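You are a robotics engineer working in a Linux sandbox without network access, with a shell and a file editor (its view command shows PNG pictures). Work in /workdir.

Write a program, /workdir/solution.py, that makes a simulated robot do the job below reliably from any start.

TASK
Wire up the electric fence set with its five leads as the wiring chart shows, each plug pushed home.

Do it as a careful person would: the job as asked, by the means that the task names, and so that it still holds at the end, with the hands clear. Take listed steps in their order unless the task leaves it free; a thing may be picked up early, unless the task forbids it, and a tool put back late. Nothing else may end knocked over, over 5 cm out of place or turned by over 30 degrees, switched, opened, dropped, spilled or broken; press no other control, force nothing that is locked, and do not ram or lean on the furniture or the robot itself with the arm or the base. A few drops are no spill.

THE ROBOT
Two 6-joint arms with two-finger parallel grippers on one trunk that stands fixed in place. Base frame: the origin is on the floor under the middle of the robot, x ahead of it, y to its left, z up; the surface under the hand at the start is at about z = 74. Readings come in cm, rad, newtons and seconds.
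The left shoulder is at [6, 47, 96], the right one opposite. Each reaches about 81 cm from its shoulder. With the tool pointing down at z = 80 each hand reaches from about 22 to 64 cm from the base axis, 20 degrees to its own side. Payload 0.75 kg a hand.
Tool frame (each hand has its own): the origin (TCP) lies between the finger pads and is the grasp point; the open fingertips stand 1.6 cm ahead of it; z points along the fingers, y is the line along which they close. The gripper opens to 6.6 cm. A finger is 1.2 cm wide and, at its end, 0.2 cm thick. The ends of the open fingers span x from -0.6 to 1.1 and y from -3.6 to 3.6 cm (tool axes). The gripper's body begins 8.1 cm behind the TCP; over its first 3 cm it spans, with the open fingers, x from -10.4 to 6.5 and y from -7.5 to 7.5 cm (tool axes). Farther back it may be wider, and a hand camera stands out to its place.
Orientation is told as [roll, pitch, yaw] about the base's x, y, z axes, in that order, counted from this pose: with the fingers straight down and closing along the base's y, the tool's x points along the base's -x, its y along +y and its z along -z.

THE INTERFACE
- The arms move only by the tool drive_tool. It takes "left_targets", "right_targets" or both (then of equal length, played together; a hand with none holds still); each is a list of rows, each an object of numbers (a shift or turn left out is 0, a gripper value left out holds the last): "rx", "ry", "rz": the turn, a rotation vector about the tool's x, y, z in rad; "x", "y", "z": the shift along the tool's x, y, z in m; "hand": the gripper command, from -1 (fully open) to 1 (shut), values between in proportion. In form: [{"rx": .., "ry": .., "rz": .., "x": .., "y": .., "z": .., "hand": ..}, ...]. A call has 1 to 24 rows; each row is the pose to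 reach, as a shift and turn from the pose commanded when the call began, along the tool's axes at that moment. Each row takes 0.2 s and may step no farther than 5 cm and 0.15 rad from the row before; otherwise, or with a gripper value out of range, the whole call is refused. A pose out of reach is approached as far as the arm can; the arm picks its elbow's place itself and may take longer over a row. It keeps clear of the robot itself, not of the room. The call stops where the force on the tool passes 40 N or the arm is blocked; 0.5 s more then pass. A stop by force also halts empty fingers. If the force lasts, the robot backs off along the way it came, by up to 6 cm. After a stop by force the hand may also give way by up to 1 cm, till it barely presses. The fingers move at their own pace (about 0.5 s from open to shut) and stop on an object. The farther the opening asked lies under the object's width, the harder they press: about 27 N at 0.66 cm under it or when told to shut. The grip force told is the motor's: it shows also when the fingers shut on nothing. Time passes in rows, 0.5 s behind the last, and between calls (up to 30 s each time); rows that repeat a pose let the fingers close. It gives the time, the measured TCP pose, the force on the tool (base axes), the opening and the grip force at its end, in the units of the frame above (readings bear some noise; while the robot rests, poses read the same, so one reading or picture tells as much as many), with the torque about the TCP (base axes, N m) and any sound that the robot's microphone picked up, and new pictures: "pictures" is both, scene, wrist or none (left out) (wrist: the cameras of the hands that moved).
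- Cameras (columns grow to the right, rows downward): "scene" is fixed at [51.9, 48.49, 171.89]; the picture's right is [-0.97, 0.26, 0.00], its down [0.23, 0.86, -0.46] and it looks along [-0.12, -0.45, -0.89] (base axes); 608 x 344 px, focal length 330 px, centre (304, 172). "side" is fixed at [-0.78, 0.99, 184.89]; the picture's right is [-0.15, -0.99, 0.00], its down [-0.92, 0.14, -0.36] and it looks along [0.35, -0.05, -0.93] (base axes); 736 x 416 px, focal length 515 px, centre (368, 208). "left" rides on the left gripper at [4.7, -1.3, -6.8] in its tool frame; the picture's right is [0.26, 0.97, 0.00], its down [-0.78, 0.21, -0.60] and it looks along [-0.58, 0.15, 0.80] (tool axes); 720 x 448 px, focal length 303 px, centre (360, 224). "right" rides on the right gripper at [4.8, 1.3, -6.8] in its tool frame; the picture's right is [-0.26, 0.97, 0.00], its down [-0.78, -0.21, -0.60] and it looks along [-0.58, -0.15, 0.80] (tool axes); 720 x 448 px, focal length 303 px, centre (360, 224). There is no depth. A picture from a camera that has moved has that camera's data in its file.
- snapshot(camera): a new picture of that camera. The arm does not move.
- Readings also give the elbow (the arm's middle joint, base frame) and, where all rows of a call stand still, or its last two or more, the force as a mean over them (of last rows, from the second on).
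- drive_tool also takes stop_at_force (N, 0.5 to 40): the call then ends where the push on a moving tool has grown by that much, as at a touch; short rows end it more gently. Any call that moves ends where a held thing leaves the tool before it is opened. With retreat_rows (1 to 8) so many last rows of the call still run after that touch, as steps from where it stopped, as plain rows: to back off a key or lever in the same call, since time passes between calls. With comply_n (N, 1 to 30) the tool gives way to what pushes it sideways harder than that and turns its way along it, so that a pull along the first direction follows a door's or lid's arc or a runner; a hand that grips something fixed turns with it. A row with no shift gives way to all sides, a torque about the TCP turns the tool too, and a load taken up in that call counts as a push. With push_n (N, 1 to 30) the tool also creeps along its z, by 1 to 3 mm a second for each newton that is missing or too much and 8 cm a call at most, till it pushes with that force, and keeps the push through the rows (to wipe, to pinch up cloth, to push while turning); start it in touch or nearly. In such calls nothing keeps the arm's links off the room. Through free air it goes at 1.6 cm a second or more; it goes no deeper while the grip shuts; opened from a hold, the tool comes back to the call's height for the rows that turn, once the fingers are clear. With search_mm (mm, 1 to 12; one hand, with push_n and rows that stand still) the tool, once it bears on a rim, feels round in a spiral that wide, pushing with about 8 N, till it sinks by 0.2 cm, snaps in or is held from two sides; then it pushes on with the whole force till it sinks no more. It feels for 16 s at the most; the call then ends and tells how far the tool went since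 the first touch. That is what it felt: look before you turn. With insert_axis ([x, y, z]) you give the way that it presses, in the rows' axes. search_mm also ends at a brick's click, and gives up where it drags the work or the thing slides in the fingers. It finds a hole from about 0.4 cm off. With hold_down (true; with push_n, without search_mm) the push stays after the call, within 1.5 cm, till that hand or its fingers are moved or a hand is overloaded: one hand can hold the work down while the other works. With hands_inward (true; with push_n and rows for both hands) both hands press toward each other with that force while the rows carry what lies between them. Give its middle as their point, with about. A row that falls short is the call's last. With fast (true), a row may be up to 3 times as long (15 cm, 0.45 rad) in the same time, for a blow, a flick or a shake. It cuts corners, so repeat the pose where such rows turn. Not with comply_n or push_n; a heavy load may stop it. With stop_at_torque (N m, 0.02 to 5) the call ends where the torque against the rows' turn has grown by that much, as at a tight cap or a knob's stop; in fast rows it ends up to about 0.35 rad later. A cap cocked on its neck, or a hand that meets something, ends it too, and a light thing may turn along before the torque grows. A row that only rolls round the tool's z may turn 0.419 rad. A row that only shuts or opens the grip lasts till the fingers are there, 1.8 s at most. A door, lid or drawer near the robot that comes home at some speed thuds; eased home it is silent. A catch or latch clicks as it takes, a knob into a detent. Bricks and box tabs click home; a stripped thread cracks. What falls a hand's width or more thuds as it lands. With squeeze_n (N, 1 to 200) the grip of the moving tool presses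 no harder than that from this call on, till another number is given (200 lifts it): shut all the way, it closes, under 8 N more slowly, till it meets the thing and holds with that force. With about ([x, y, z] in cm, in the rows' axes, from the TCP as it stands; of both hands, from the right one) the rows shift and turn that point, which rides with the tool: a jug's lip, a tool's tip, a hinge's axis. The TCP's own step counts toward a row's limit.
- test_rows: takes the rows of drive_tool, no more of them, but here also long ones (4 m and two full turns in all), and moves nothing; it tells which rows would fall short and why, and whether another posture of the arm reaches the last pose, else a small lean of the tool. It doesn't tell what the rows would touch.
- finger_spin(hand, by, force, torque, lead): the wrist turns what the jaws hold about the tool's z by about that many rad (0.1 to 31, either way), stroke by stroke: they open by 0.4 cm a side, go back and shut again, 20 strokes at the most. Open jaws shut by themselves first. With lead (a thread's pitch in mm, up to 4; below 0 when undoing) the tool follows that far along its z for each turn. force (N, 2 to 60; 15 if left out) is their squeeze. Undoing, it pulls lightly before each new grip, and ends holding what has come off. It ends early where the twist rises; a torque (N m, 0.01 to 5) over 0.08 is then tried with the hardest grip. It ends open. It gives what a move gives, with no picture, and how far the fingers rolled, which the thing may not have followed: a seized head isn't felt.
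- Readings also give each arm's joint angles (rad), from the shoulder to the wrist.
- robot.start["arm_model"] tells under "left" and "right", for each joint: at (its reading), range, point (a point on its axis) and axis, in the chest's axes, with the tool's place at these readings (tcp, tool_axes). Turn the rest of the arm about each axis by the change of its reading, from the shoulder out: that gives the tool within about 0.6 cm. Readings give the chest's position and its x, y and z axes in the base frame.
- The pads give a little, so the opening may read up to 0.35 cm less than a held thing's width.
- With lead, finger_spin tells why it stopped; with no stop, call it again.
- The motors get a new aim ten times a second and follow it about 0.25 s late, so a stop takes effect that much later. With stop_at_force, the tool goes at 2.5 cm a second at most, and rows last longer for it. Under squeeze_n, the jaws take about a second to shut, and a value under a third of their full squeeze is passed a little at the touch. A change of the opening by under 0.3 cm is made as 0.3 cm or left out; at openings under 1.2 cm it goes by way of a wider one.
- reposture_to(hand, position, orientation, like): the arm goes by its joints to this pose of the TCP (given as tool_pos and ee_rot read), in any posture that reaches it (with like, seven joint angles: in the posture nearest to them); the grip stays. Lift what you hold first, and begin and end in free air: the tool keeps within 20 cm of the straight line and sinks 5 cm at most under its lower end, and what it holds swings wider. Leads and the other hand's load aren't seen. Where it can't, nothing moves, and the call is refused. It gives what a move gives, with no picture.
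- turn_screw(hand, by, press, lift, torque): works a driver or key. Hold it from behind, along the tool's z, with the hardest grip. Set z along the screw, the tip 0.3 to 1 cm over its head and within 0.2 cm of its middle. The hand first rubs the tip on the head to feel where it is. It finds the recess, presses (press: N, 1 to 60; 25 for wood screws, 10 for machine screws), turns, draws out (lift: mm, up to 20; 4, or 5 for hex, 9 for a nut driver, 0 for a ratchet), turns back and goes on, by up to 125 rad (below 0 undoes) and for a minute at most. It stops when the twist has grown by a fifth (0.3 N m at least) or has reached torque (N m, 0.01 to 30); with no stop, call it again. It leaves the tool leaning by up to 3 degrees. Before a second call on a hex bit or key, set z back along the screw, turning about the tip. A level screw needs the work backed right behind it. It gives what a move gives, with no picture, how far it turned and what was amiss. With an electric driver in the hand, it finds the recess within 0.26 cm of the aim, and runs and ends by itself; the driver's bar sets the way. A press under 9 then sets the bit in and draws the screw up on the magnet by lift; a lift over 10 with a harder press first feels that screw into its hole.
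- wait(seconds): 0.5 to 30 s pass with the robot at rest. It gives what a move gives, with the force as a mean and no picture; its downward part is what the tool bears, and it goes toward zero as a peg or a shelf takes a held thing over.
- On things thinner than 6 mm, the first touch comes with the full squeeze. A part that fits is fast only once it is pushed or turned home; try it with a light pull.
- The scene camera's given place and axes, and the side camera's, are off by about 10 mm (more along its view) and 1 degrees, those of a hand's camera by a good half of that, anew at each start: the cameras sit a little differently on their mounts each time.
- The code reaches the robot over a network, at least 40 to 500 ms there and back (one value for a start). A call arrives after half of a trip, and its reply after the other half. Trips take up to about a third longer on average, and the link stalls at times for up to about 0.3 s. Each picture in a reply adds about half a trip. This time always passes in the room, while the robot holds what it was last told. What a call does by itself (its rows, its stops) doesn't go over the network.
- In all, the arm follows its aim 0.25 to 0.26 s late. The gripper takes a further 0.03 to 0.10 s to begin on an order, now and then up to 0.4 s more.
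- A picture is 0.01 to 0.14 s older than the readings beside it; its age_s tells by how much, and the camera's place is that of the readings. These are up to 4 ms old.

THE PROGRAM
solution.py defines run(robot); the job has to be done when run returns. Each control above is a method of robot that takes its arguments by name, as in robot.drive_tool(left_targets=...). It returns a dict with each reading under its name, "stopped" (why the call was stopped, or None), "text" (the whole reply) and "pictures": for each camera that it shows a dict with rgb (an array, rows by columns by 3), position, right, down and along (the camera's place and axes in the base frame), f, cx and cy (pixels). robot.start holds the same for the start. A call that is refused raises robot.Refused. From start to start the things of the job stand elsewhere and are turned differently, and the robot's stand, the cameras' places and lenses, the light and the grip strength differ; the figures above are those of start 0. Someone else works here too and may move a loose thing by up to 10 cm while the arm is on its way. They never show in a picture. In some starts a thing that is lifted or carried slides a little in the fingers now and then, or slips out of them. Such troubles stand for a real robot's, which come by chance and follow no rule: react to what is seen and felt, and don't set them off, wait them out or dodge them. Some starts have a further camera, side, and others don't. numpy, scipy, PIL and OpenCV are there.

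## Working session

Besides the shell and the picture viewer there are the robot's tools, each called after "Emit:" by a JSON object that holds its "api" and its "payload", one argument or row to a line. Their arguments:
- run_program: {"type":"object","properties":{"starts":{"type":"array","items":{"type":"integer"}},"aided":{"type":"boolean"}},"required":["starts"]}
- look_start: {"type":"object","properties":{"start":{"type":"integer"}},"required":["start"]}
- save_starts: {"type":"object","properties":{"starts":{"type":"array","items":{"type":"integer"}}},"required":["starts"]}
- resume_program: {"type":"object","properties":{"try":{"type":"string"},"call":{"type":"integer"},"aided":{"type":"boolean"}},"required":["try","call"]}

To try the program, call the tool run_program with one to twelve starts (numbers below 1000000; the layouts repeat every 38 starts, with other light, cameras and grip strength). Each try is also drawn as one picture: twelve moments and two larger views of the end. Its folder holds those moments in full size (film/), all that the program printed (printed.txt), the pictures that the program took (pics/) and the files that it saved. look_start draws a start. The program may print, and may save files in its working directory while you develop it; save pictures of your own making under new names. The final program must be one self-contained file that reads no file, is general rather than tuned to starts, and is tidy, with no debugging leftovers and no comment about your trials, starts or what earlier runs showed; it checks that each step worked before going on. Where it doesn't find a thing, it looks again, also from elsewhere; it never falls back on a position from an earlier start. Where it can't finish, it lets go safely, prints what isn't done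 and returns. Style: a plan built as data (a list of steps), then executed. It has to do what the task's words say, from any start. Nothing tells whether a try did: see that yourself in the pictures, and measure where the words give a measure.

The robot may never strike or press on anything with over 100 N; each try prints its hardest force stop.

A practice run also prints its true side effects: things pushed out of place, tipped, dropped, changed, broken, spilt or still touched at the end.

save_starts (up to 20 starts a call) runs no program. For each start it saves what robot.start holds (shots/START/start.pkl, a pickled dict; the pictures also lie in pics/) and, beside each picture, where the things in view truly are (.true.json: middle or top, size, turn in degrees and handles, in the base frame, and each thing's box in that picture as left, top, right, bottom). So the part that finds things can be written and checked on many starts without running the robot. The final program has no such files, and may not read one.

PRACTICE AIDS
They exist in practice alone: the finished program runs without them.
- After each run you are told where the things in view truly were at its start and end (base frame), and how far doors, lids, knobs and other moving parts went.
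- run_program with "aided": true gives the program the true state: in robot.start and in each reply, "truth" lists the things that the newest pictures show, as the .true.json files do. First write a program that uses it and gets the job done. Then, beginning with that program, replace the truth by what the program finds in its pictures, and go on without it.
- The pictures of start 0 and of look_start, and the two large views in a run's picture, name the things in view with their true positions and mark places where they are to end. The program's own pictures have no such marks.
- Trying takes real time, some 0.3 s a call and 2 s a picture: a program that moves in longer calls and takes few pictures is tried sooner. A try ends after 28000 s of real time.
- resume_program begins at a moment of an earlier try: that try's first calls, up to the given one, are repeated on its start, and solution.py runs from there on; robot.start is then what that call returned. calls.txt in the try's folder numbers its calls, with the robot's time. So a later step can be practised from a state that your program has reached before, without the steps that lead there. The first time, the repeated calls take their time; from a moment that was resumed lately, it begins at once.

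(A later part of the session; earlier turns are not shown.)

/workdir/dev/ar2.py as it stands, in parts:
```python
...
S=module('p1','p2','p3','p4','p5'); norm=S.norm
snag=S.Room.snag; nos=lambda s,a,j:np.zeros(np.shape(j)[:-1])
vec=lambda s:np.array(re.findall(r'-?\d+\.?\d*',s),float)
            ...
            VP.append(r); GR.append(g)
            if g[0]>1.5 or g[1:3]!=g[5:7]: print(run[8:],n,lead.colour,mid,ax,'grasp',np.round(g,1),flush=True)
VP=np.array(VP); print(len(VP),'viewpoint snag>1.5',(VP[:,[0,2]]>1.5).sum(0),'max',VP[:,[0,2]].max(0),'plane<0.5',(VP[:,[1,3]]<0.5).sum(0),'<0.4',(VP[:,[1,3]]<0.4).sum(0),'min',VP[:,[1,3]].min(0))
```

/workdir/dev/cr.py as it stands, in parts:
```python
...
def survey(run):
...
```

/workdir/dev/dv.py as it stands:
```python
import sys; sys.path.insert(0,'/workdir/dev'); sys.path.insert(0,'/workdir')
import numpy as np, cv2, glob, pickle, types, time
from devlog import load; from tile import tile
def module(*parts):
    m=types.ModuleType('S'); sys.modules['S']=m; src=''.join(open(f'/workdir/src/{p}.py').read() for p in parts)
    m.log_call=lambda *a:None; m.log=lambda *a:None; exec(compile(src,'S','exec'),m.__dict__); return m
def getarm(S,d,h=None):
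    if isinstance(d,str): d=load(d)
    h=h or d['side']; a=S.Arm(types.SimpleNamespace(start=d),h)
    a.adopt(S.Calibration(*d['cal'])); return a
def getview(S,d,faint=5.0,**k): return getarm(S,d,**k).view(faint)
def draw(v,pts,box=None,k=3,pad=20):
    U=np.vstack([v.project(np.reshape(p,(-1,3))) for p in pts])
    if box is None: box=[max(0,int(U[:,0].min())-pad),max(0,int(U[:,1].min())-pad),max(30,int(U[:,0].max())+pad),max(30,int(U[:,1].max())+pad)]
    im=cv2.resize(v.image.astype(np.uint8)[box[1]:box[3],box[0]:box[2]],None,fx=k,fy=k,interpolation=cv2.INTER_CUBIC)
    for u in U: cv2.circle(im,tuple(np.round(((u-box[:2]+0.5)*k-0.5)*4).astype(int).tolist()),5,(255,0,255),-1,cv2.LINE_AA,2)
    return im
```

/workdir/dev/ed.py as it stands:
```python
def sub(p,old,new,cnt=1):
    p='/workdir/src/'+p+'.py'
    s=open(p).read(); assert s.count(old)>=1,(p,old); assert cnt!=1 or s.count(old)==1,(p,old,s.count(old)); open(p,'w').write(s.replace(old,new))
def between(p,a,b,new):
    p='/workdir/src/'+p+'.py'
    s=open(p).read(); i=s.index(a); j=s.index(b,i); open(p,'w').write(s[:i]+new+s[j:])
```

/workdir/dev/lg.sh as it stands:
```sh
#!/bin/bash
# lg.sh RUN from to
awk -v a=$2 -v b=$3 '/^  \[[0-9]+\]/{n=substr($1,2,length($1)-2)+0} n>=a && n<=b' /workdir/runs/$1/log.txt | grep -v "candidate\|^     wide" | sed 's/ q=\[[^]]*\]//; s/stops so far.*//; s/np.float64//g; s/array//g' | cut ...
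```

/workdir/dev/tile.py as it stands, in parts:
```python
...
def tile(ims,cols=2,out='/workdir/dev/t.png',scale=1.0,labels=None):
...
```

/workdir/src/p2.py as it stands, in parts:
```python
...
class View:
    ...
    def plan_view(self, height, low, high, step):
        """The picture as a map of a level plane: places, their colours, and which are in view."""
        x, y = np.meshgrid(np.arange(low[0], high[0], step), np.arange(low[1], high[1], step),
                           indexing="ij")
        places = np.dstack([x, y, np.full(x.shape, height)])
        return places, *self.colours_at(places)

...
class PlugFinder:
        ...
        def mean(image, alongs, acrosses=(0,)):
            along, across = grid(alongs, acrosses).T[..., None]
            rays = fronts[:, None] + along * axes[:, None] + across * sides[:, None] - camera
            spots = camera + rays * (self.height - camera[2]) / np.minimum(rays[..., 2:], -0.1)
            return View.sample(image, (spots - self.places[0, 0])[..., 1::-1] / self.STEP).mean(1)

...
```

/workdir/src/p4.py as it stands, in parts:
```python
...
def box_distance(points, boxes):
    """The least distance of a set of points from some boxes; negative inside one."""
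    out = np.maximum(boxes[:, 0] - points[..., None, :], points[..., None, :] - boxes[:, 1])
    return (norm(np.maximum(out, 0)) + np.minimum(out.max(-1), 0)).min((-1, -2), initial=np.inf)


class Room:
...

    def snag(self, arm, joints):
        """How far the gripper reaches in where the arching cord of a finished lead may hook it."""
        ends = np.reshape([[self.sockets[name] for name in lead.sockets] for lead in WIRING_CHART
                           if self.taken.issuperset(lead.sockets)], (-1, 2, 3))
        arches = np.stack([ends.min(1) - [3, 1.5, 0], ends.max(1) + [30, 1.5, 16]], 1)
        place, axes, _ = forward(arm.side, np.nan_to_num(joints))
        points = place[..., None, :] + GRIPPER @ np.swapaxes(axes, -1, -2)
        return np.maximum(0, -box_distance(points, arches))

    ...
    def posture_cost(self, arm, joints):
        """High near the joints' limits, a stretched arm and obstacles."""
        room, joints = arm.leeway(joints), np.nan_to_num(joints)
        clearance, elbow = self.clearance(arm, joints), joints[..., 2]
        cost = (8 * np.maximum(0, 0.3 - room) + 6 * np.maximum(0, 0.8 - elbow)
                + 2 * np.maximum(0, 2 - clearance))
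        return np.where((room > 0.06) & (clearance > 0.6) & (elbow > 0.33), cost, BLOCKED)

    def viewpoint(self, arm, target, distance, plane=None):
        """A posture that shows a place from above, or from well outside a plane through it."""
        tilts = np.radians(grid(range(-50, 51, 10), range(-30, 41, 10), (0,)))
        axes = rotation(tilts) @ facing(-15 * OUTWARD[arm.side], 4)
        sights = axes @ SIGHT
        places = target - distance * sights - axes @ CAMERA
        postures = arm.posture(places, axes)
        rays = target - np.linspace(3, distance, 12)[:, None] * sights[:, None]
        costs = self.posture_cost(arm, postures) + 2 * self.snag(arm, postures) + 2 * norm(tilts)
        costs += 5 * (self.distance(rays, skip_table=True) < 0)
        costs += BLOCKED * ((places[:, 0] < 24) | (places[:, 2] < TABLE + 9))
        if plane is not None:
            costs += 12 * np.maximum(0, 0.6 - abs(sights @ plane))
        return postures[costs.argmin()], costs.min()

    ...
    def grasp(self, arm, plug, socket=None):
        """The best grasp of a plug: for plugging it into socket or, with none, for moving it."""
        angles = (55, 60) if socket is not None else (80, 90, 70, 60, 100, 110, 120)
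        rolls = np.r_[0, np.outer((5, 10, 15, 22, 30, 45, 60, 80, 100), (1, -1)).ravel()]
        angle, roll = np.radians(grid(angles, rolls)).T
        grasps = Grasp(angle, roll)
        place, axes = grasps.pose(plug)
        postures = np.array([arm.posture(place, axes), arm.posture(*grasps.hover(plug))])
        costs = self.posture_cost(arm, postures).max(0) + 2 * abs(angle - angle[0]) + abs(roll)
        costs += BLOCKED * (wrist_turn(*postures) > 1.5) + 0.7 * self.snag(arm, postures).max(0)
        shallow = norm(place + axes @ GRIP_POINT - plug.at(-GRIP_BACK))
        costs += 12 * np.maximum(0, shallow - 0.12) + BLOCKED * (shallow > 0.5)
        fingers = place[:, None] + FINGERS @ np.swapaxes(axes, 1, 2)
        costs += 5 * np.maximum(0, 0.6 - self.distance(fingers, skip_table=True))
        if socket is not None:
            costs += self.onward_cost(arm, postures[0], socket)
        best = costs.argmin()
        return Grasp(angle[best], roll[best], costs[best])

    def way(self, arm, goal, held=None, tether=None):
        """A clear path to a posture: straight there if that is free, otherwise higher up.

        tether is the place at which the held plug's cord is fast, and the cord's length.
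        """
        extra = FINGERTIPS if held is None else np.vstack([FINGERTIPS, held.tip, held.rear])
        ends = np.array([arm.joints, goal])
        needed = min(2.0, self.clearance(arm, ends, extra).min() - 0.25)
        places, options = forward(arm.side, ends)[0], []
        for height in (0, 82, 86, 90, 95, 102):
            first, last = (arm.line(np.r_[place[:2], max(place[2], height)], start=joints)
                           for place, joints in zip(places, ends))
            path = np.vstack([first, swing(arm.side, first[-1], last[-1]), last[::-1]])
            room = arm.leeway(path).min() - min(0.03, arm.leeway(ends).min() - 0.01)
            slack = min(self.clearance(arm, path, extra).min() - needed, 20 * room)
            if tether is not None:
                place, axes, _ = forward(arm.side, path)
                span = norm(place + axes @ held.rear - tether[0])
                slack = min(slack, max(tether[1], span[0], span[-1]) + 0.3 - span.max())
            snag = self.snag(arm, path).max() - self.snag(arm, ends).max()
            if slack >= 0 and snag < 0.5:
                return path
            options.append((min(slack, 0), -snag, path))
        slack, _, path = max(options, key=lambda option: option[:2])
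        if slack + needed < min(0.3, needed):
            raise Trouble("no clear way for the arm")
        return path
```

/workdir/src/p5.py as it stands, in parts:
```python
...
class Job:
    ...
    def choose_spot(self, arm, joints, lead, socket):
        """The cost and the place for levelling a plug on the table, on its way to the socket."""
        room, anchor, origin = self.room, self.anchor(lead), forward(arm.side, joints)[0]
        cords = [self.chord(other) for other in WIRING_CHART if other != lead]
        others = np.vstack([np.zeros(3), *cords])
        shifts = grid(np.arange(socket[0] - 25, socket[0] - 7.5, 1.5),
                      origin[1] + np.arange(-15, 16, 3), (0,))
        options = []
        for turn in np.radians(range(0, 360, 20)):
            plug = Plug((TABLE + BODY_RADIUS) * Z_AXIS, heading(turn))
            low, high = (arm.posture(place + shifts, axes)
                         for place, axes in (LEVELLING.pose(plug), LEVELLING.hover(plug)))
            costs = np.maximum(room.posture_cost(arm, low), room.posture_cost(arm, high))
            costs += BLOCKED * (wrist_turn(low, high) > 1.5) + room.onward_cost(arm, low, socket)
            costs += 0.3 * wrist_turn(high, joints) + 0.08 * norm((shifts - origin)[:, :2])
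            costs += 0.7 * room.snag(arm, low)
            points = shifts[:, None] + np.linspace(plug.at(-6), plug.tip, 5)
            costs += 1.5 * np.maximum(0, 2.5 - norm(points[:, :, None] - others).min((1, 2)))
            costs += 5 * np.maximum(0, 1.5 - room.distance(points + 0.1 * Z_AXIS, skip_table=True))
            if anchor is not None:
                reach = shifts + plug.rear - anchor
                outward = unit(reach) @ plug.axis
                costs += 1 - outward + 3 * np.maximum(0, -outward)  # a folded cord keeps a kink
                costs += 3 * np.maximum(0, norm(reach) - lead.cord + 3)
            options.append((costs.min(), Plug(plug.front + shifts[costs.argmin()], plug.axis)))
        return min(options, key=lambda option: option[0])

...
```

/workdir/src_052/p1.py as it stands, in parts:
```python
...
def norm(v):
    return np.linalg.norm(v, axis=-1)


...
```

```bash
cd /workdir/dev; python - <<'EOF'
from ed import *
sub('p4','def snag(self, arm, joints):','def snag(self, arm, joints, margin=0.0):')
sub('p4','ends.min(1) - [3, 1.5, 0], ends.max(1) + [30, 1.5, 16]','ends.min(1) - 1, ends.max(1) + [30, 1, 15]')
sub('p4','np.maximum(0, -box_distance(points, arches))','np.maximum(0, margin - box_distance(points, arches))')
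sub('p4','''        costs = self.posture_cost(arm, postures) + 2 * self.snag(arm, postures) + 2 * norm(tilts)
''','''        costs = self.posture_cost(arm, postures) + 2 * self.snag(arm, postures, 2) + 2 * norm(tilts)
''')
sub('p4','+ 0.7 * self.snag(arm, postures).max(0)','+ self.snag(arm, postures).max(0)')
sub('p5','costs += 0.7 * room.snag(arm, low)','costs += room.snag(arm, low)')
sub('p4','snag = self.snag(arm, path).max() - self.snag(arm, ends).max()','snag = self.snag(arm, path, 1).max() - self.snag(arm, ends, 1).max()')
EOF
sed -i 's/nos=lambda s,a,j:/nos=lambda s,a,j,m=0:/; s/g\[0\]>1.5/g[0]>0.5/' ar2.py; python ar2.py '050_* 051_* 052_*'; cd ..; bash dev/lg.sh 052_start128 575 690 200 | grep -v "candidate\|push\|miss\|wide"
```

```text
050_start1 360 red [ 37.98 -32.92  74.89] [-0.88 -0.44 -0.15] grasp [ 0.8 80.   0.   3.4  0.  80.  10.   3.6]
050_start10 449 blue [38.69 22.26 74.9 ] [-0.79  0.59 -0.15] grasp [ 0.2 80.   0.   3.6  0.  80.  -5.   3.7]
050_start13 298 red [ 44.12 -43.15  74.9 ] [-0.86 -0.49 -0.15] grasp [ 0.8 80.   0.   3.5  0.  80.  10.   3.7]
050_start16 368 red [ 39.97 -48.39  74.98] [-0.76 -0.62 -0.17] grasp [ 0.6 80.   5.   3.9  0.1 80.  10.   4.1]
050_start2 358 blue [38.84 22.33 74.93] [-0.76  0.63 -0.16] grasp [ 0.2 80.   0.   3.6  0.  80.  -5.   3.7]
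050_start31 476 red [ 41.5  -32.65  74.86] [-0.93 -0.35 -0.14] grasp [ 0.5 80.   0.   3.6  0.  80.   5.   3.7]
050_start33 429 green [ 43.22 -21.39  75.02] [-0.77  0.61 -0.18] grasp [ 3.8 60.   0.   3.5  0.  80.   0.   3.6]
050_start5 311 blue [37.25 16.52 74.95] [-0.79  0.59 -0.17] grasp [ 2.9 60.   0.   3.6  0.  80.   0.   3.7]
051_start17 291 blue [39.03 22.27 74.94] [-0.77  0.62 -0.16] grasp [ 0.5 80.   0.   3.6  0.  80.  -5.   3.5]
051_start17 411 red [ 38.64 -39.88  74.89] [-0.79 -0.59 -0.15] grasp [ 0.5 80.   0.   3.3  0.  80.   5.   3.4]
051_start18 383 red [ 37.79 -32.17  74.74] [-0.9  -0.42 -0.11] grasp [ 0.4 80.   0.   3.5  0.  80.   5.   3.6]
051_start19 627 red [ 44.31 -42.19  74.93] [-0.84 -0.52 -0.16] grasp [ 0.9 80.   0.   3.6  0.  80.  10.   3.8]
051_start24 309 blue [38.57 22.38 74.91] [-0.8   0.57 -0.16] grasp [ 0.4 80.   0.   3.6  0.  80.  -5.   3.4]
051_start26 332 red [ 44.71 -38.68  74.86] [-0.79 -0.59 -0.14] grasp [ 0.9 80.   5.   3.6  0.  80.  15.   3.8]
051_start34 337 red [ 39.38 -38.07  74.87] [-0.84 -0.52 -0.15] grasp [ 1.  80.   0.   3.5  0.  80.  10.   3.7]
051_start34 460 blue [38.7  23.07 74.86] [-0.8   0.58 -0.14] grasp [ 0.6 80.   0.   3.6  0.  80.  -5.   3.7]
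052_start117 373 red [ 37.74 -37.79  74.91] [-0.89 -0.42 -0.16] grasp [ 0.9 80.   0.   3.5  0.  80.  15.   3.8]
052_start126 488 blue [38.38 21.35 74.97] [-0.83  0.53 -0.17] grasp [ 4.5 60.   0.   3.6  0.  80.   0.   3.6]
052_start128 661 black [47.27  6.82 74.69] [-0.75  0.66  0.06] grasp [   2.1  100.   -22.  1022.3    2.1  100.   -22.  1024.4]
052_start134 322 red [ 37.93 -43.59  74.87] [-0.87 -0.47 -0.15] grasp [ 0.2 80.   0.   3.5  0.  80.   5.   3.7]
052_start137 363 red [ 39.34 -39.08  74.8 ] [-0.78 -0.62 -0.13] grasp [ 1.2 80.   0.   3.4  0.  80.  10.   3.6]
303 viewpoint snag>1.5 [14  0] max [5.22 0.  ] plane<0.5 [64 76] <0.4 [12 23] min [0.33 0.31]
  [575] t=964 r n=2 p=[27.61  5.47 99.49] e=[ 0.65  0.31 -0.94] F=[4 8 1] w=1.26   
  [576] t=965 r n=3 p=[27.48  5.43 99.5 ] e=[ 0.23  0.11 -0.75] F=[5 8 0] w=1.26 PIC  
  [577] t=970 r n=4 p=[36.24  5.66 98.7 ] e=[-0.58 -0.09  1.04] F=[-6 -7  0] w=1.26   
  [578] t=972 r n=3 p=[36.38  5.71 98.66] e=[-0.21 -0.04  0.74] F=[-4 -6 -1] w=1.26 PIC  
  [579] t=975 r n=14 p=[ 33.39 -39.87 103.91] e=[ 0.41  0.08 -0.41] F=[5 2 1] w=1.26   
  [580] t=977 r n=3 p=[ 33.34 -40.   103.9 ] e=[ 0.31  0.11 -0.3 ] F=[4 1 0] w=1.26 PIC  
  [581] t=980 r n=2 p=[ 27.68 -39.84 104.34] e=[ 0.51 -0.14 -0.11] F=[4 1 1] w=1.26   
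  [582] t=981 r n=3 p=[ 27.53 -39.86 104.33] e=[ 0.28 -0.03 -0.25] F=[4 2 2] w=1.26 PIC  
  [583] t=984 r n=4 p=[ 41.38 -39.53 103.47] e=[-0.38  0.26 -0.11] F=[-5 -1 -1] w=1.26   
  [584] t=985 r n=3 p=[ 41.54 -39.53 103.54] e=[-0.26  0.09  0.53] F=[-6  0 -2] w=1.26 PIC  
found black [(([ 34.53, -11.04,  74.07]), ([-0.9 , -0.42,  0.12]), (1.1))] expected [([25.29, 10.11, 74.64]), ([ 25.49, -16.56,  74.47])]
   truth [('bla', [46.5, 8.6, 80.9], 7.0, 89), ('bla', [33.3, -11.6, 74.7], -63.0, 90)]
plug in black REGULADOR CARGA right [ 34.53 -11.04  74.07]
  [585] t=992 r n=9 p=[ 36.49 -16.3   87.28] e=[-0.11 -0.47  0.46] F=[-4 -4  1] w=1.26   
  [586] t=993 r n=3 p=[ 36.53 -16.2   87.22] e=[-0.01 -0.13  0.51] F=[-5 -3  1] w=1.26 PIC  
   size up [ 34.34 -10.9   74.23] [-0.88 -0.47  0.05] -> [-0.89 -0.46  0.  ] planes 0.83
   sized [ 34.3  -11.06  74.69] [-0.89 -0.46  0.  ] 0.65
   truth [('bla', [46.5, 8.6, 80.9], 7.0, 89), ('bla', [33.3, -11.6, 74.7], -63.0, 90)]
grasp [80.  0.] cost 2.8
  [587] t=998 r n=5 p=[ 35.56 -10.54  80.51] e=[ 0.34 -0.    0.46] F=[-4 -6  2] w=2.75 PIC  
   refind [ 34.33 -11.01  74.69] [-0.89 -0.45  0.01] moved [0.03 0.05 0.  ] 1.12 1
  [588] t=1000 r n=4 p=[ 34.68 -10.78  77.51] e=[0.36 0.29 0.97] F=[1 1 2] w=2.75 PIC  
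   refind [ 34.17 -11.    74.69] [-0.89 -0.45  0.02] moved [-0.16  0.01  0.  ] 1.07 1
  [589] t=1001 r n=2 p=[ 34.82 -10.69  76.62] e=[0.06 0.1  0.9 ] F=[-4 -5  2] w=2.75   
  [590] t=1002 r n=1 p=[ 34.76 -10.75  76.25] e=[0.53 0.3  0.85] F=[2 0 1] w=2.75   
  [591] t=1003 r n=1 p=[ 34.71 -10.75  76.15] e=[0.51 0.35 1.12] F=[2 1 2] w=2.75   
  [592] t=1004 r n=1 p=[ 34.67 -10.77  75.91] e=[0.48 0.32 0.98] F=[0 0 2] w=2.75   
  [593] t=1005 r n=1 p=[ 34.6  -10.79  75.8 ] e=[0.44 0.32 1.  ] F=[0 0 2] w=2.75   
  [594] t=1005 r n=1 p=[ 34.61 -10.78  75.82] e=[0.01 0.01 0.02] F=[-3 -4 -1] w=2.75   
  [595] t=1007 r n=4 p=[ 34.65 -10.74  75.84] e=[0.05 0.05 0.04] F=[-1 -1 -1] w=1.26   
  [596] t=1008 r n=4 p=[ 34.61 -10.67  78.96] e=[-0.35 -0.31 -1.43] F=[ 0 -2 -4] w=1.26   
  [597] t=1009 r n=1 p=[ 34.67 -10.65  79.09] e=[-0.33 -0.33 -0.92] F=[ 1  1 -4] w=1.26 PIC  
   held [ 1.45 -0.01  1.62] back 1.21 depth 1.44 angle 81.2 skew 0.3 tip [4.4  0.   2.08] 0.56
spot [ 32.57 -10.65  74.69] [-0.5   0.87  0.  ] cost 1.7
  [598] t=1015 r n=22 p=[ 35.08 -14.65  78.94] e=[-0.06  0.22  1.14] F=[-4 -2  2] w=1.26   
  [599] t=1016 r n=2 p=[ 35.14 -14.64  78.91] e=[-0.11  0.07  0.59] F=[-3 -1  2] w=1.31   
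  [600] t=1018 r n=5 p=[ 33.6  -12.53  76.36] e=[-0.06  0.03  0.58] F=[-4 -2  3] w=1.31   
  [601] t=1019 r n=2 p=[ 33.62 -12.44  75.87] e=[-0.24  0.29  0.89] F=[-4 -2  7] w=1.33   
  [602] t=1020 r n=1 p=[ 33.63 -12.43  75.73] e=[-0.18  0.2   0.71] F=[-5 -1  7] w=1.33   
  [603] t=1021 r n=1 p=[ 33.66 -12.39  75.64] e=[-0.08  0.28  0.79] F=[-6 -1  8] w=1.33   
  [604] t=1022 r n=1 p=[ 33.68 -12.41  75.61] e=[0.39 0.56 1.1 ] F=[-1  2  7] w=1.31   
  [605] t=1022 r n=1 p=[ 33.72 -12.48  75.5 ] e=[0.42 0.5  1.02] F=[-1  4  8] w=1.33   
  [606] t=1023 r n=1 p=[ 33.74 -12.58  75.36] e=[0.42 0.45 0.99] F=[-2  3  8] w=1.33   
  [607] t=1024 r n=1 p=[ 33.76 -12.58  75.35] e=[0.42 0.49 1.12] F=[-3  2 14] w=1.33   
  [608] t=1025 r n=1 p=[ 33.76 -12.6   75.35] e=[ 0.   -0.02  0.  ] F=[-2  3  7] w=1.31   
  [609] t=1026 r n=1 p=[ 33.76 -12.61  75.35] e=[ 0.01 -0.03  0.  ] F=[-3  3  7] w=1.31 PIC  
   held [ 1.48 -0.03  1.97] back 1.44 depth 1.22 angle 58.8 skew 0.3 tip [ 4.04 -0.02  3.52] 0.66
  [610] t=1028 r n=4 p=[ 33.89 -12.73  75.33] e=[ 0.14 -0.15 -0.02] F=[-2  1  5] w=1.26   
  [611] t=1029 r n=4 p=[ 33.67 -13.21  77.88] e=[ 0.02 -0.58 -1.56] F=[ 4  5 -4] w=1.26   
  [612] t=1030 r n=2 p=[ 34.32 -12.82  78.93] e=[ 0.11 -0.48 -0.86] F=[-1  0 -4] w=1.26   
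  [613] t=1031 r n=1 p=[ 34.34 -12.8   78.97] e=[-0.3  -0.36 -0.92] F=[ 0  0 -4] w=1.26 PIC  
   held [ 1.49 -0.02  1.93] back 1.45 depth 1.18 angle 58.7 skew 0.2 tip [ 4.05 -0.01  3.49] 0.77
  [614] t=1036 r n=20 p=[43.65 -4.38 87.55] e=[ 0.25 -0.11  0.82] F=[1 1 1] w=1.26   
  [615] t=1038 r n=4 p=[44.23 -1.39 86.81] e=[0.15 0.05 0.94] F=[-2 -7  1] w=1.26   
  [616] t=1039 r n=1 p=[44.24 -1.36 86.83] e=[ 0.14 -0.03  0.84] F=[-3 -7  2] w=1.26 PIC  
   held [ 1.48 -0.01  1.95] back 1.43 depth 1.22 angle 59.2 skew 0.5 tip [4.05 0.02 3.48] 0.66
   ring [50.05 -4.11 80.21] moved [-0.02  0.05 -0.01] 0.94
  [617] t=1040 r n=3 p=[46.7  -2.47 86.35] e=[-0.21  0.    0.99] F=[-3 -4  1] w=1.26   
  [618] t=1041 r n=1 p=[46.75 -2.43 86.38] e=[-0.1   0.04  0.83] F=[-2 -2  3] w=1.26 PIC  
   held [ 1.48 -0.01  1.97] back 1.43 depth 1.24 angle 59.3 skew 0.6 tip [4.05 0.02 3.5 ] 0.68
   ring [50.03 -4.14 80.21] moved [-0.02 -0.04  0.  ] 0.85
  [619] t=1043 r n=4 p=[49.1  -4.18 85.95] e=[-0.1   0.01 -0.96] F=[ 4  6 -2] w=1.26 PIC  
   held [ 1.48 -0.01  1.95] back 1.43 depth 1.22 angle 59.4 skew 0.5 tip [4.06 0.02 3.47] 0.64
   ring [50.07 -4.17 80.19] moved [ 0.04 -0.03 -0.02] 0.92
  [620] t=1045 r n=1 p=[49.23 -4.06 85.93] e=[-0.04  0.1   0.95] F=[-3 -2  2] w=1.26   
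  [621] t=1046 r n=1 p=[49.09 -4.17 85.51] e=[0.3  0.1  1.08] F=[1 1 2] w=1.26   
  [622] t=1046 r n=1 p=[49.09 -4.06 85.49] e=[ 0.05 -0.12  0.94] F=[-3 -6  2] w=1.26   
  [623] t=1047 r n=1 p=[49.1  -4.26 85.25] e=[0.08 0.25 1.26] F=[1 1 3] w=1.26   
  [624] t=1048 r n=1 p=[49.19 -4.11 85.2 ] e=[-0.01  0.06  0.9 ] F=[-3 -6  2] w=1.26   
  [625] t=1049 r n=1 p=[49.23 -4.17 85.03] e=[0.27 0.31 1.31] F=[1 2 2] w=1.26   
   entry depth 0.41
  [626] t=1050 r n=2 p=[49.19 -4.18 84.95] e=[0.15 0.08 1.2 ] F=[-1 -1  2] w=1.26   
  [627] t=1051 r n=2 p=[49.17 -4.18 84.91] e=[0.14 0.07 1.23] F=[-1 -2  3] w=1.26   
  [628] t=1053 r n=7 p=[49.22 -4.21 84.56] e=[0.31 0.16 1.28] F=[ 0 -3  2] w=1.26   
  [629] t=1055 r n=7 p=[49.22 -4.17 84.26] e=[0.34 0.19 1.48] F=[-2 -2  6] w=1.26   
  [630] t=1057 r n=7 p=[49.21 -4.17 84.15] e=[0.34 0.18 1.64] F=[-1 -4  6] w=1.26   
  [631] t=1059 r n=7 p=[49.22 -4.17 83.9 ] e=[0.37 0.18 1.49] F=[0 0 4] w=1.26   
  [632] t=1060 r n=1 p=[49.22 -4.17 83.89] e=[ 0.   -0.   -0.01] F=[-1  0  0] w=1.26   
  [633] t=1061 r n=1 p=[49.22 -4.17 83.89] e=[-0.    0.   -0.01] F=[ 1 -1 -1] w=1.26 PIC  
   held [ 1.48 -0.01  1.95] back 1.43 depth 1.22 angle 59.3 skew 0.5 tip [4.05 0.02 3.48] 0.70
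  [634] t=1062 r n=2 p=[49.23 -4.17 83.89] e=[0.18 0.08 1.24] F=[-2 -3  4] w=1.26   
  [635] t=1064 r n=7 p=[49.25 -4.17 83.69] e=[0.33 0.2  1.39] F=[-3 -5  6] w=1.26   
  [636] t=1066 r n=7 p=[49.26 -4.17 83.64] e=[0.37 0.2  1.69] F=[-1 -3  7] w=1.26   
  [637] t=1068 r n=7 p=[49.28 -4.16 83.57] e=[0.51 0.33 2.01] F=[-1 -2  8] w=1.26   
  [638] t=1070 r n=7 p=[49.31 -4.16 83.51] e=[0.65 0.57 2.56] F=[ 0 -3 11] w=1.26   
  [639] t=1072 r n=7 p=[49.29 -4.17 83.44] e=[0.69 0.88 3.11] F=[ 0  5 13] w=1.26   
  [640] t=1074 r n=7 p=[49.29 -4.18 83.4 ] e=[0.97 0.73 3.53] F=[ 0 -1 14] w=1.26   
  [641] t=1076 r n=7 p=[49.28 -4.19 82.74] e=[1.04 0.95 3.4 ] F=[ 8  8 12] w=1.26   
  [642] t=1078 r n=7 p=[49.27 -4.2  82.38] e=[1.07 0.96 3.83] F=[ 5  3 16] w=1.26   heard: snap
  [643] t=1080 r n=7 p=[49.27 -4.19 82.38] e=[1.11 0.95 4.16] F=[ 2  0 19] w=1.26   
  [644] t=1083 r n=7 p=[49.27 -4.17 82.36] e=[1.14 1.2  4.44] F=[ 1 -2 21] w=1.26   
  [645] t=1085 r n=7 p=[49.28 -4.18 82.36] e=[1.2  1.49 4.94] F=[ 1  0 23] w=1.26   
  [646] t=1087 r n=7 p=[49.28 -4.18 82.35] e=[1.33 1.64 5.38] F=[ 0  2 25] w=1.26   
  [647] t=1088 r n=2 p=[49.28 -4.19 82.38] e=[ 0.   -0.01  0.03] F=[-3 -6  0] w=1.26   
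  [648] t=1089 r n=3 p=[49.29 -4.18 82.39] e=[0.01 0.   0.04] F=[-2 -2  1] w=2.56   
  [649] t=1090 r n=3 p=[47.97 -4.34 83.17] e=[ 0.1 -0.2 -1.4] F=[ 5  5 -4] w=2.56   
  [650] t=1091 r n=1 p=[47.95 -4.36 83.17] e=[ 0.11 -0.05 -0.81] F=[ 4  6 -4] w=2.56 PIC  
   gap 0.01 support 0.86 snap 1 hole [50.07 -4.17 80.19]
   truth [('bla', [50.0, -4.2, 80.5], -31.0, 1)]
The black plug in REGULADOR CARGA is home.
  [651] t=1093 r n=4 p=[43.72 -4.34 86.1 ] e=[ 0.19 -0.05 -0.44] F=[ 3  6 -2] w=2.56   
  [652] t=1096 r n=12 p=[ 33.14  -9.78 104.21] e=[-0.2   0.06 -0.9 ] F=[ 1  2 -2] w=2.56   
  [653] t=1098 r n=3 p=[ 33.15  -9.78 104.46] e=[ 0.01  0.13 -0.84] F=[5 6 3] w=1.26 PIC  
  [654] t=1100 r n=2 p=[ 27.56  -9.82 104.13] e=[ 0.33  0.1  -0.68] F=[5 7 1] w=1.26   
  [655] t=1101 r n=3 p=[ 27.48  -9.88 104.15] e=[ 0.29  0.16 -0.58] F=[5 7 2] w=1.26 PIC  
  [656] t=1104 r n=4 p=[ 36.23  -9.61 102.95] e=[-0.33 -0.05  0.66] F=[-5 -6 -3] w=1.26   
  [657] t=1105 r n=3 p=[ 36.43  -9.58 102.96] e=[-0.17 -0.13  0.65] F=[-4 -6 -2] w=1.26 PIC  
found black [(([45.24,  7.03, 76.76]), ([-0.37,  0.79, -0.49]), (0.5))] expected []
   truth [('bla', [44.0, 6.7, 78.1], -82.0, 58), ('bla', [50.0, -4.2, 80.5], -31.0, 1)]
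plug in black ELETRIFICADOR 12 V right [45.24  7.03 76.76]
  [658] t=1114 r n=20 p=[38.83 -3.34 84.01] e=[0.31 0.04 0.75] F=[-3 -4  2] w=1.26   
  [659] t=1115 r n=3 p=[38.85 -3.3  83.99] e=[ 0.09 -0.04  0.78] F=[-2 -4  2] w=1.26 PIC  
  [660] t=1119 r n=18 p=[39.78  4.46 89.65] e=[-0.05 -0.07  0.62] F=[ -5 -10  -2] w=1.26   
  [661] t=1120 r n=3 p=[39.82  4.46 89.73] e=[ 0.15 -0.05  0.95] F=[ -5 -10  -1] w=1.26 PIC  
   size up [47.58  6.87 74.25] [-0.75  0.65  0.09] -> [-0.75  0.66  0.06] planes 1.00
   sized [47.27  6.82 74.69] [-0.75  0.66  0.06] 0.38
   truth [('bla', [44.0, 6.7, 78.1], -82.0, 58), ('bla', [50.0, -4.2, 80.5], -31.0, 1)]
grasp [100. -22.] cost 1022.6
  [662] t=1122 r n=1 p=[39.96  4.33 90.04] e=[ 0.14 -0.13  0.31] F=[-2 -5 -1] w=1.26   
  [663] t=1124 r n=3 p=[39.98  4.38 90.07] e=[ 0.16 -0.08  0.34] F=[-2 -4 -2] w=2.75   
Could not plug in the black lead's second end: the black plug lies out of the gripper's way.
  [664] t=1125 r n=6 p=[ 33.25  -9.57 104.12] e=[ 0.07  0.48 -0.53] F=[5 7 2] w=2.75   
  [665] t=1127 r n=3 p=[ 33.13  -9.7  104.11] e=[ 0.04  0.22 -0.63] F=[5 8 2] w=1.26 PIC  
  [666] t=1130 r n=2 p=[ 27.74  -9.82 104.39] e=[ 0.5   0.11 -0.42] F=[5 6 2] w=1.26   
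  [667] t=1131 r n=3 p=[ 27.56  -9.82 104.37] e=[ 0.2   0.21 -0.62] F=[3 7 1] w=1.26 PIC  
  [668] t=1134 r n=4 p=[ 35.96  -9.7  102.83] e=[-0.59 -0.15  0.54] F=[-4 -5 -2] w=1.26   
  [669] t=1136 r n=3 p=[ 36.15  -9.67 102.8 ] e=[-0.19 -0.12  0.61] F=[-4 -5 -2] w=1.26 PIC  
found black [(([45.22,  6.96, 76.85]), ([-0.37,  0.79, -0.49]), (0.47))] expected [([45.24,  7.03, 76.76])]
   truth [('bla', [44.0, 6.7, 78.1], -82.0, 58), ('bla', [50.0, -4.2, 80.5], -31.0, 1)]
plug in black ELETRIFICADOR 12 V right [45.22  6.96 76.85]
  [670] t=1143 r n=20 p=[38.72 -3.43 84.09] e=[0.23 0.01 0.74] F=[-2 -5  3] w=1.26   
  [671] t=1144 r n=3 p=[38.76 -3.41 84.08] e=[ 0.1  -0.07  0.77] F=[-3 -5  2] w=1.26 PIC  
  [672] t=1149 r n=18 p=[39.91  4.35 89.89] e=[ 0.1  -0.11  0.77] F=[ -6 -10  -1] w=1.26   
  [673] t=1150 r n=3 p=[39.97  4.34 89.91] e=[ 0.17 -0.07  0.88] F=[-5 -9  0] w=1.26 PIC  
   size up [45.7   6.44 76.48] [-0.43  0.81 -0.4 ] -> [-0.39  0.8  -0.46] planes 1.00
   sized [45.58  6.44 76.65] [-0.39  0.8  -0.46] 0.55
   truth [('bla', [44.0, 6.7, 78.1], -82.0, 58), ('bla', [50.0, -4.2, 80.5], -31.0, 1)]
grasp [ 60. -45.] cost 9.9
  [674] t=1154 r n=11 p=[43.58  4.01 81.69] e=[0.12 0.26 1.3 ] F=[0 2 2] w=2.75 PIC  
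   refind [44.76  6.06 78.06] [-0.36  0.8  -0.48] moved [-0.82 -0.38  1.41] 0.65 1
  [675] t=1156 r n=3 p=[43.08  5.52 80.27] e=[0.25 0.14 1.03] F=[-4 -7  2] w=2.75 PIC  
   refind [44.65  6.05 78.26] [-0.35  0.79 -0.5 ] moved [-0.11 -0.01  0.2 ] 0.89 1
  [676] t=1158 r n=2 p=[43.9   5.39 79.58] e=[-0.12  0.25  1.  ] F=[-5 -8  3] w=2.75   
  [677] t=1159 r n=1 p=[44.13  5.38 79.4 ] e=[-0.02  0.09  0.83] F=[-3 -6  2] w=2.75   
  [678] t=1160 r n=1 p=[44.3   5.37 79.28] e=[-0.07  0.09  0.89] F=[-5 -6  3] w=2.75   
  [679] t=1161 r n=1 p=[44.35  5.52 79.28] e=[-0.16  0.26  0.99] F=[-6 -8  3] w=2.74   
  [680] t=1162 r n=1 p=[44.37  5.5  79.17] e=[0.07 0.6  1.43] F=[-2  1  4] w=2.75   
  [681] t=1162 r n=1 p=[44.32  5.52 79.08] e=[-0.05  0.02 -0.09] F=[ 1  2 -1] w=2.75   
  [682] t=1164 r n=4 p=[44.35  5.51 79.08] e=[-0.02  0.01 -0.09] F=[0 2 0] w=1.24   
  [683] t=1166 r n=4 p=[44.14  5.28 81.73] e=[-0.42 -0.56 -2.31] F=[ 0  0 -4] w=1.24   
  [684] t=1166 r n=1 p=[44.19  5.3  81.96] e=[ 0.05  0.08 -0.61] F=[ 0  2 -4] w=1.24 PIC  
   held [ 1.21 -0.02  1.84] back 1.18 depth 1.15 angle 54.5 skew 0.6 tip [3.65 0.01 3.58] 0.66
  [685] t=1170 r n=10 p=[ 44.09 -12.73  88.68] e=[0.24 0.75 0.19] F=[ 4  6 -4] w=1.24   
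  [686] t=1171 r n=4 p=[ 44.4  -10.88  86.52] e=[ 0.24 -0.27  0.75] F=[-2 -5  2] w=1.24   
  [687] t=1172 r n=1 p=[ 44.42 -10.84  86.52] e=[ 0.09 -0.05  0.7 ] F=[-2 -5  1] w=1.24 PIC  
   held [ 1.22 -0.02  1.8 ] back 1.18 depth 1.12 angle 54.8 skew 0.6 tip [3.66 0.02 3.52] 0.68
   ring [ 49.98 -13.22  80.24] moved [-0.08  0.04  0.02] 0.88
  [688] t=1174 r n=3 p=[ 46.67 -11.63  85.88] e=[-0.26 -0.03  0.65] F=[-4 -4  2] w=1.24   
  [689] t=1174 r n=1 p=[ 46.7  -11.61  85.88] e=[-0.11 -0.    0.72] F=[-3 -4  1] w=1.24 PIC  
   held [ 1.22 -0.02  1.79] back 1.19 depth 1.11 angle 55.0 skew 0.5 tip [3.67 0.01 3.51] 0.68
   ring [ 50.   -13.26  80.22] moved [ 0.02 -0.05 -0.02] 0.76
  [690] t=1177 r n=5 p=[ 49.25 -13.13  85.82] e=[-0.12  0.09  0.72] F=[-5 -3  1] w=1.24 PIC  
   held [ 1.23 -0.01  1.79] back 1.19 depth 1.10 angle 55.0 skew 0.5 tip [3.68 0.01 3.5 ] 0.65
   ring [ 50.05 -13.28  80.23] moved [ 0.05 -0.02  0.01] 0.91
```

```bash
cd /workdir; grep -n "^loose\|^plug in\|^found" runs/052_start128/log.txt | sed 's/array//g; s/np.float..//g' | cut -c1-200; grep "truth" runs/052_start128/log.txt | grep "blu" | cut -c1-140; cd dev; python cr.py 052_start128 052_start144 052_start126; grep -n "PIC" ../runs/052_start128/log.txt | awk -F'[][]' '$2>430 && $2<580 {printf "%s ", $2}'
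```

```text
78:loose yellow [(([38.44, 29.98, 74.59]), (0.9)), (([38.61, -3.5 , 74.51]), (0.82))] exposure 0.30
85:loose blue [(([23.08, -2.88, 74.61]), (1.02)), (([23.88, 30.58, 74.57]), (0.96))] exposure 0.30
164:loose black [(([25.29, 10.11, 74.64]), (1.12)), (([ 25.49, -16.56,  74.47]), (0.77))] exposure 0.15
177:loose red [(([ 35.52, -40.52,  74.66]), (0.9)), (([33.91, -7.16, 74.64]), (0.87))] exposure 0.28
194:loose green [(([ 35.26, -16.46,  74.56]), (0.92)), (([ 34.82, -49.94,  74.49]), (0.9))] exposure 0.00
201:found yellow [(([38.68, -3.57, 74.7 ]), ([ 0.01, -1.  , -0.03]), (0.94)), (([38.56, 30.03, 74.37]), ([0.  , 1.  , 0.01]), (0.82))] expected [([38.44, 29.98, 74.59]), ([38.61, -3.5 , 74.51])]
203:plug in yellow REGULADOR SOL left [38.68 -3.57 74.7 ]
339:found yellow [(([39.08, 28.83, 74.56]), ([-0.72,  0.69, -0.07]), (0.97))] expected []
341:plug in yellow PAINEL SOL left [39.08 28.83 74.56]
522:found red [(([33.9 , -7.  , 74.54]), ([-0.05,  1.  ,  0.01]), (0.84)), (([ 35.63, -40.54,  74.43]), ([ 0.07, -1.  ,  0.03]), (0.81))] expected [([ 35.52, -40.52,  74.66]), ([33.91, -7.16, 74.64])]
524:plug in red TESTE CERCA right [ 35.63 -40.54  74.43]
695:found red [(([ 35.28, -13.95,  74.97]), ([-0.75,  0.28,  0.6 ]), (0.56))] expected []
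697:plug in red ELETRIFICADOR CERCA right [ 35.28 -13.95  74.97]
855:found green [(([ 34.81, -50.06,  74.44]), ([-0.01, -1.  ,  0.  ]), (1.06)), (([ 35.61, -16.53,  74.49]), ([0.09, 1.  , 0.01]), (0.96))] expected [([ 35.26, -16.46,  74.56]), ([ 34.82, -49.94,  74.
857:plug in green ELETRIFICADOR TERRA right [ 35.61 -16.53  74.49]
1029:found green [(([ 39.09, -44.92,  74.74]), ([-0.65, -0.76, -0.02]), (1.02))] expected []
1031:plug in green TESTE TERRA right [ 39.09 -44.92  74.74]
1192:found blue [(([23.05, -3.09, 74.44]), ([-0.03, -1.  , -0.01]), (0.99)), (([23.89, 30.41, 74.75]), ([ 0.02,  1.  , -0.04]), (0.97))] expected [([23.08, -2.88, 74.61]), ([23.88, 30.58, 74.57])]
1194:plug in blue BATERIA 12 V left [23.89 30.41 74.75]
1378:found blue [(([29.74,  4.97, 74.97]), ([-0.98, -0.19,  0.  ]), (0.78))] expected []
1380:plug in blue REGULADOR BAT left [29.74  4.97 74.97]
2018:found black [(([ 34.53, -11.04,  74.07]), ([-0.9 , -0.42,  0.12]), (1.1))] expected [([25.29, 10.11, 74.64]), ([ 25.49, -16.56,  74.47])]
2020:plug in black REGULADOR CARGA right [ 34.53 -11.04  74.07]
2291:found black [(([45.24,  7.03, 76.76]), ([-0.37,  0.79, -0.49]), (0.5))] expected []
2293:plug in black ELETRIFICADOR 12 V right [45.24  7.03 76.76]
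2409:found black [(([45.22,  6.96, 76.85]), ([-0.37,  0.79, -0.49]), (0.47))] expected [([45.24,  7.03, 76.76])]
2411:plug in black ELETRIFICADOR 12 V right [45.22  6.96 76.85]
   truth [('blu', [23.8, 31.6, 74.7], 179.0, 90), ('blu', [22.9, -3.7, 74.7], 179.0, 90)]
   truth [('blu', [23.8, 31.6, 74.7], 179.0, 90), ('blu', [22.9, -3.7, 74.7], 179.0, 90)]
   truth [('blu', [50.0, 17.0, 80.5], -58.0, 1)]
   truth [('blu', [50.0, 17.0, 80.5], -58.0, 1), ('blu', [28.6, 4.8, 74.7], -79.0, 90)]
   truth [('blu', [50.0, 17.0, 80.5], -58.0, 1), ('blu', [28.6, 4.8, 74.7], -79.0, 90)]
   truth [('yel', [50.0, 6.2, 80.5], 95.0, 0), ('blu', [50.0, 1.0, 80.5], -16.0, 0)]
448 471 474 476 477 478 487 496 499 502 504 507 509 510 531 546 550 552 554 556 558 560 562 564 566 568 570 572 574 576 578 
```

View /workdir/dev/t.png

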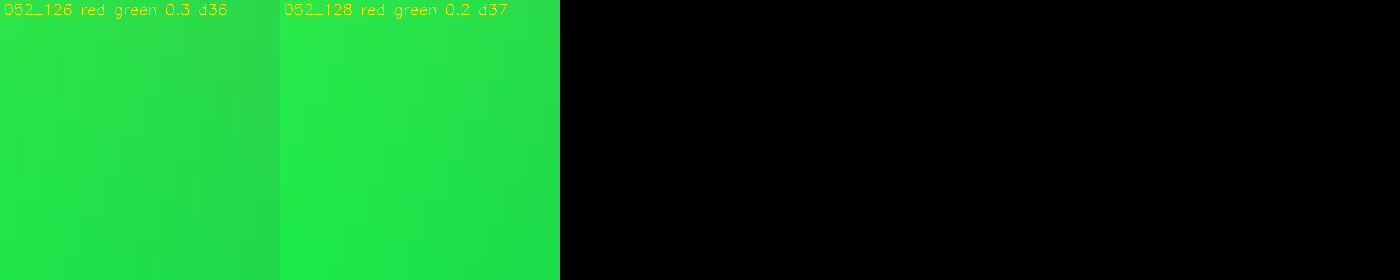

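```bash
cd /workdir/dev; python - <<'EOF'
from cr import *
run='../runs/052_start128'
V,T=survey(run); ims=[];lab=[]
for k,v in enumerate(V):
    _,col,seen=v.plan_view(74.2,np.array([18,-22]),np.array([36,34]),0.04)
    if seen.mean()>0.5: ims.append((col*seen[...,None])[::-1,::-1].astype(np.uint8).copy()); lab.append(str(k))
tile(ims[:3],1,labels=lab[:3],scale=1)
EOF
```

```text
(no output)
```

View /workdir/dev/t.png

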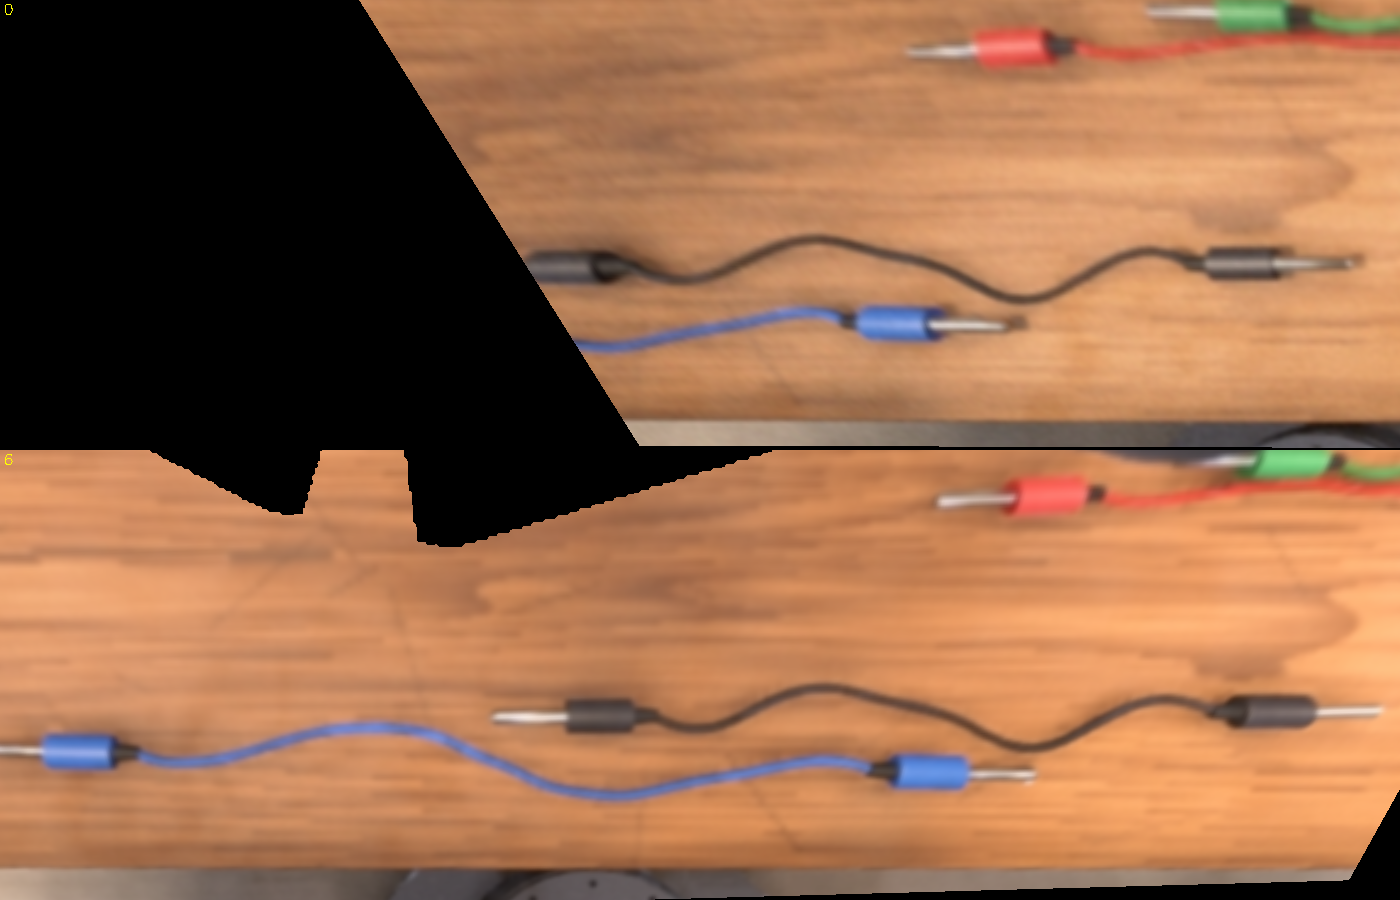

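```bash
cd /workdir/dev; grep -h "^loose black" ../runs/05[0-2]*/log.txt | awk '{print $NF}' | sort | uniq -c; cat cr3.py
```

```text
     14 0.15
      1 0.16
      1 0.20
      1 0.25
      1 0.29
     18 0.30
from cr import *
for run in sorted(r for g in sys.argv[1:] for r in glob.glob('../runs/'+g)):
    V,T=survey(run); L=open(run+'/log.txt').read().split('\n')
    board=np.array(re.findall(r'-?[\d.]+',[l for l in L if l.startswith('board')][0].split(']')[0]),float)
    job=S.Job.__new__(S.Job); job.room=S.Room(board); job.loose={}; job.exposure=dict.fromkeys(S.WIRING_CHART,0.15); t=time.time()
    for lead in S.WIRING_CHART:
        plugs=S.distinct(p for v in V for p in job.plugs_in(v,lead,(0,)))[:2]; job.loose[lead]=plugs
        if len(plugs)==2: job.exposure[lead]=np.clip(S.cord_shows(V,lead.colour,plugs[0].at(-4.5),plugs[1].at(-4.5)),0.15 if lead.colour=='black' else 0,0.3)
    print(run[8:].ljust(12),' '.join('%s %d %.2f x%.0f'%(l.colour,len(job.loose[l]),job.exposure[l],np.mean([p.front[0] for p in job.loose[l]])) for l in [s.arguments[0] for s in job.plan()[::2]]),'%.0fs'%(time.time()-t),flush=True)
```

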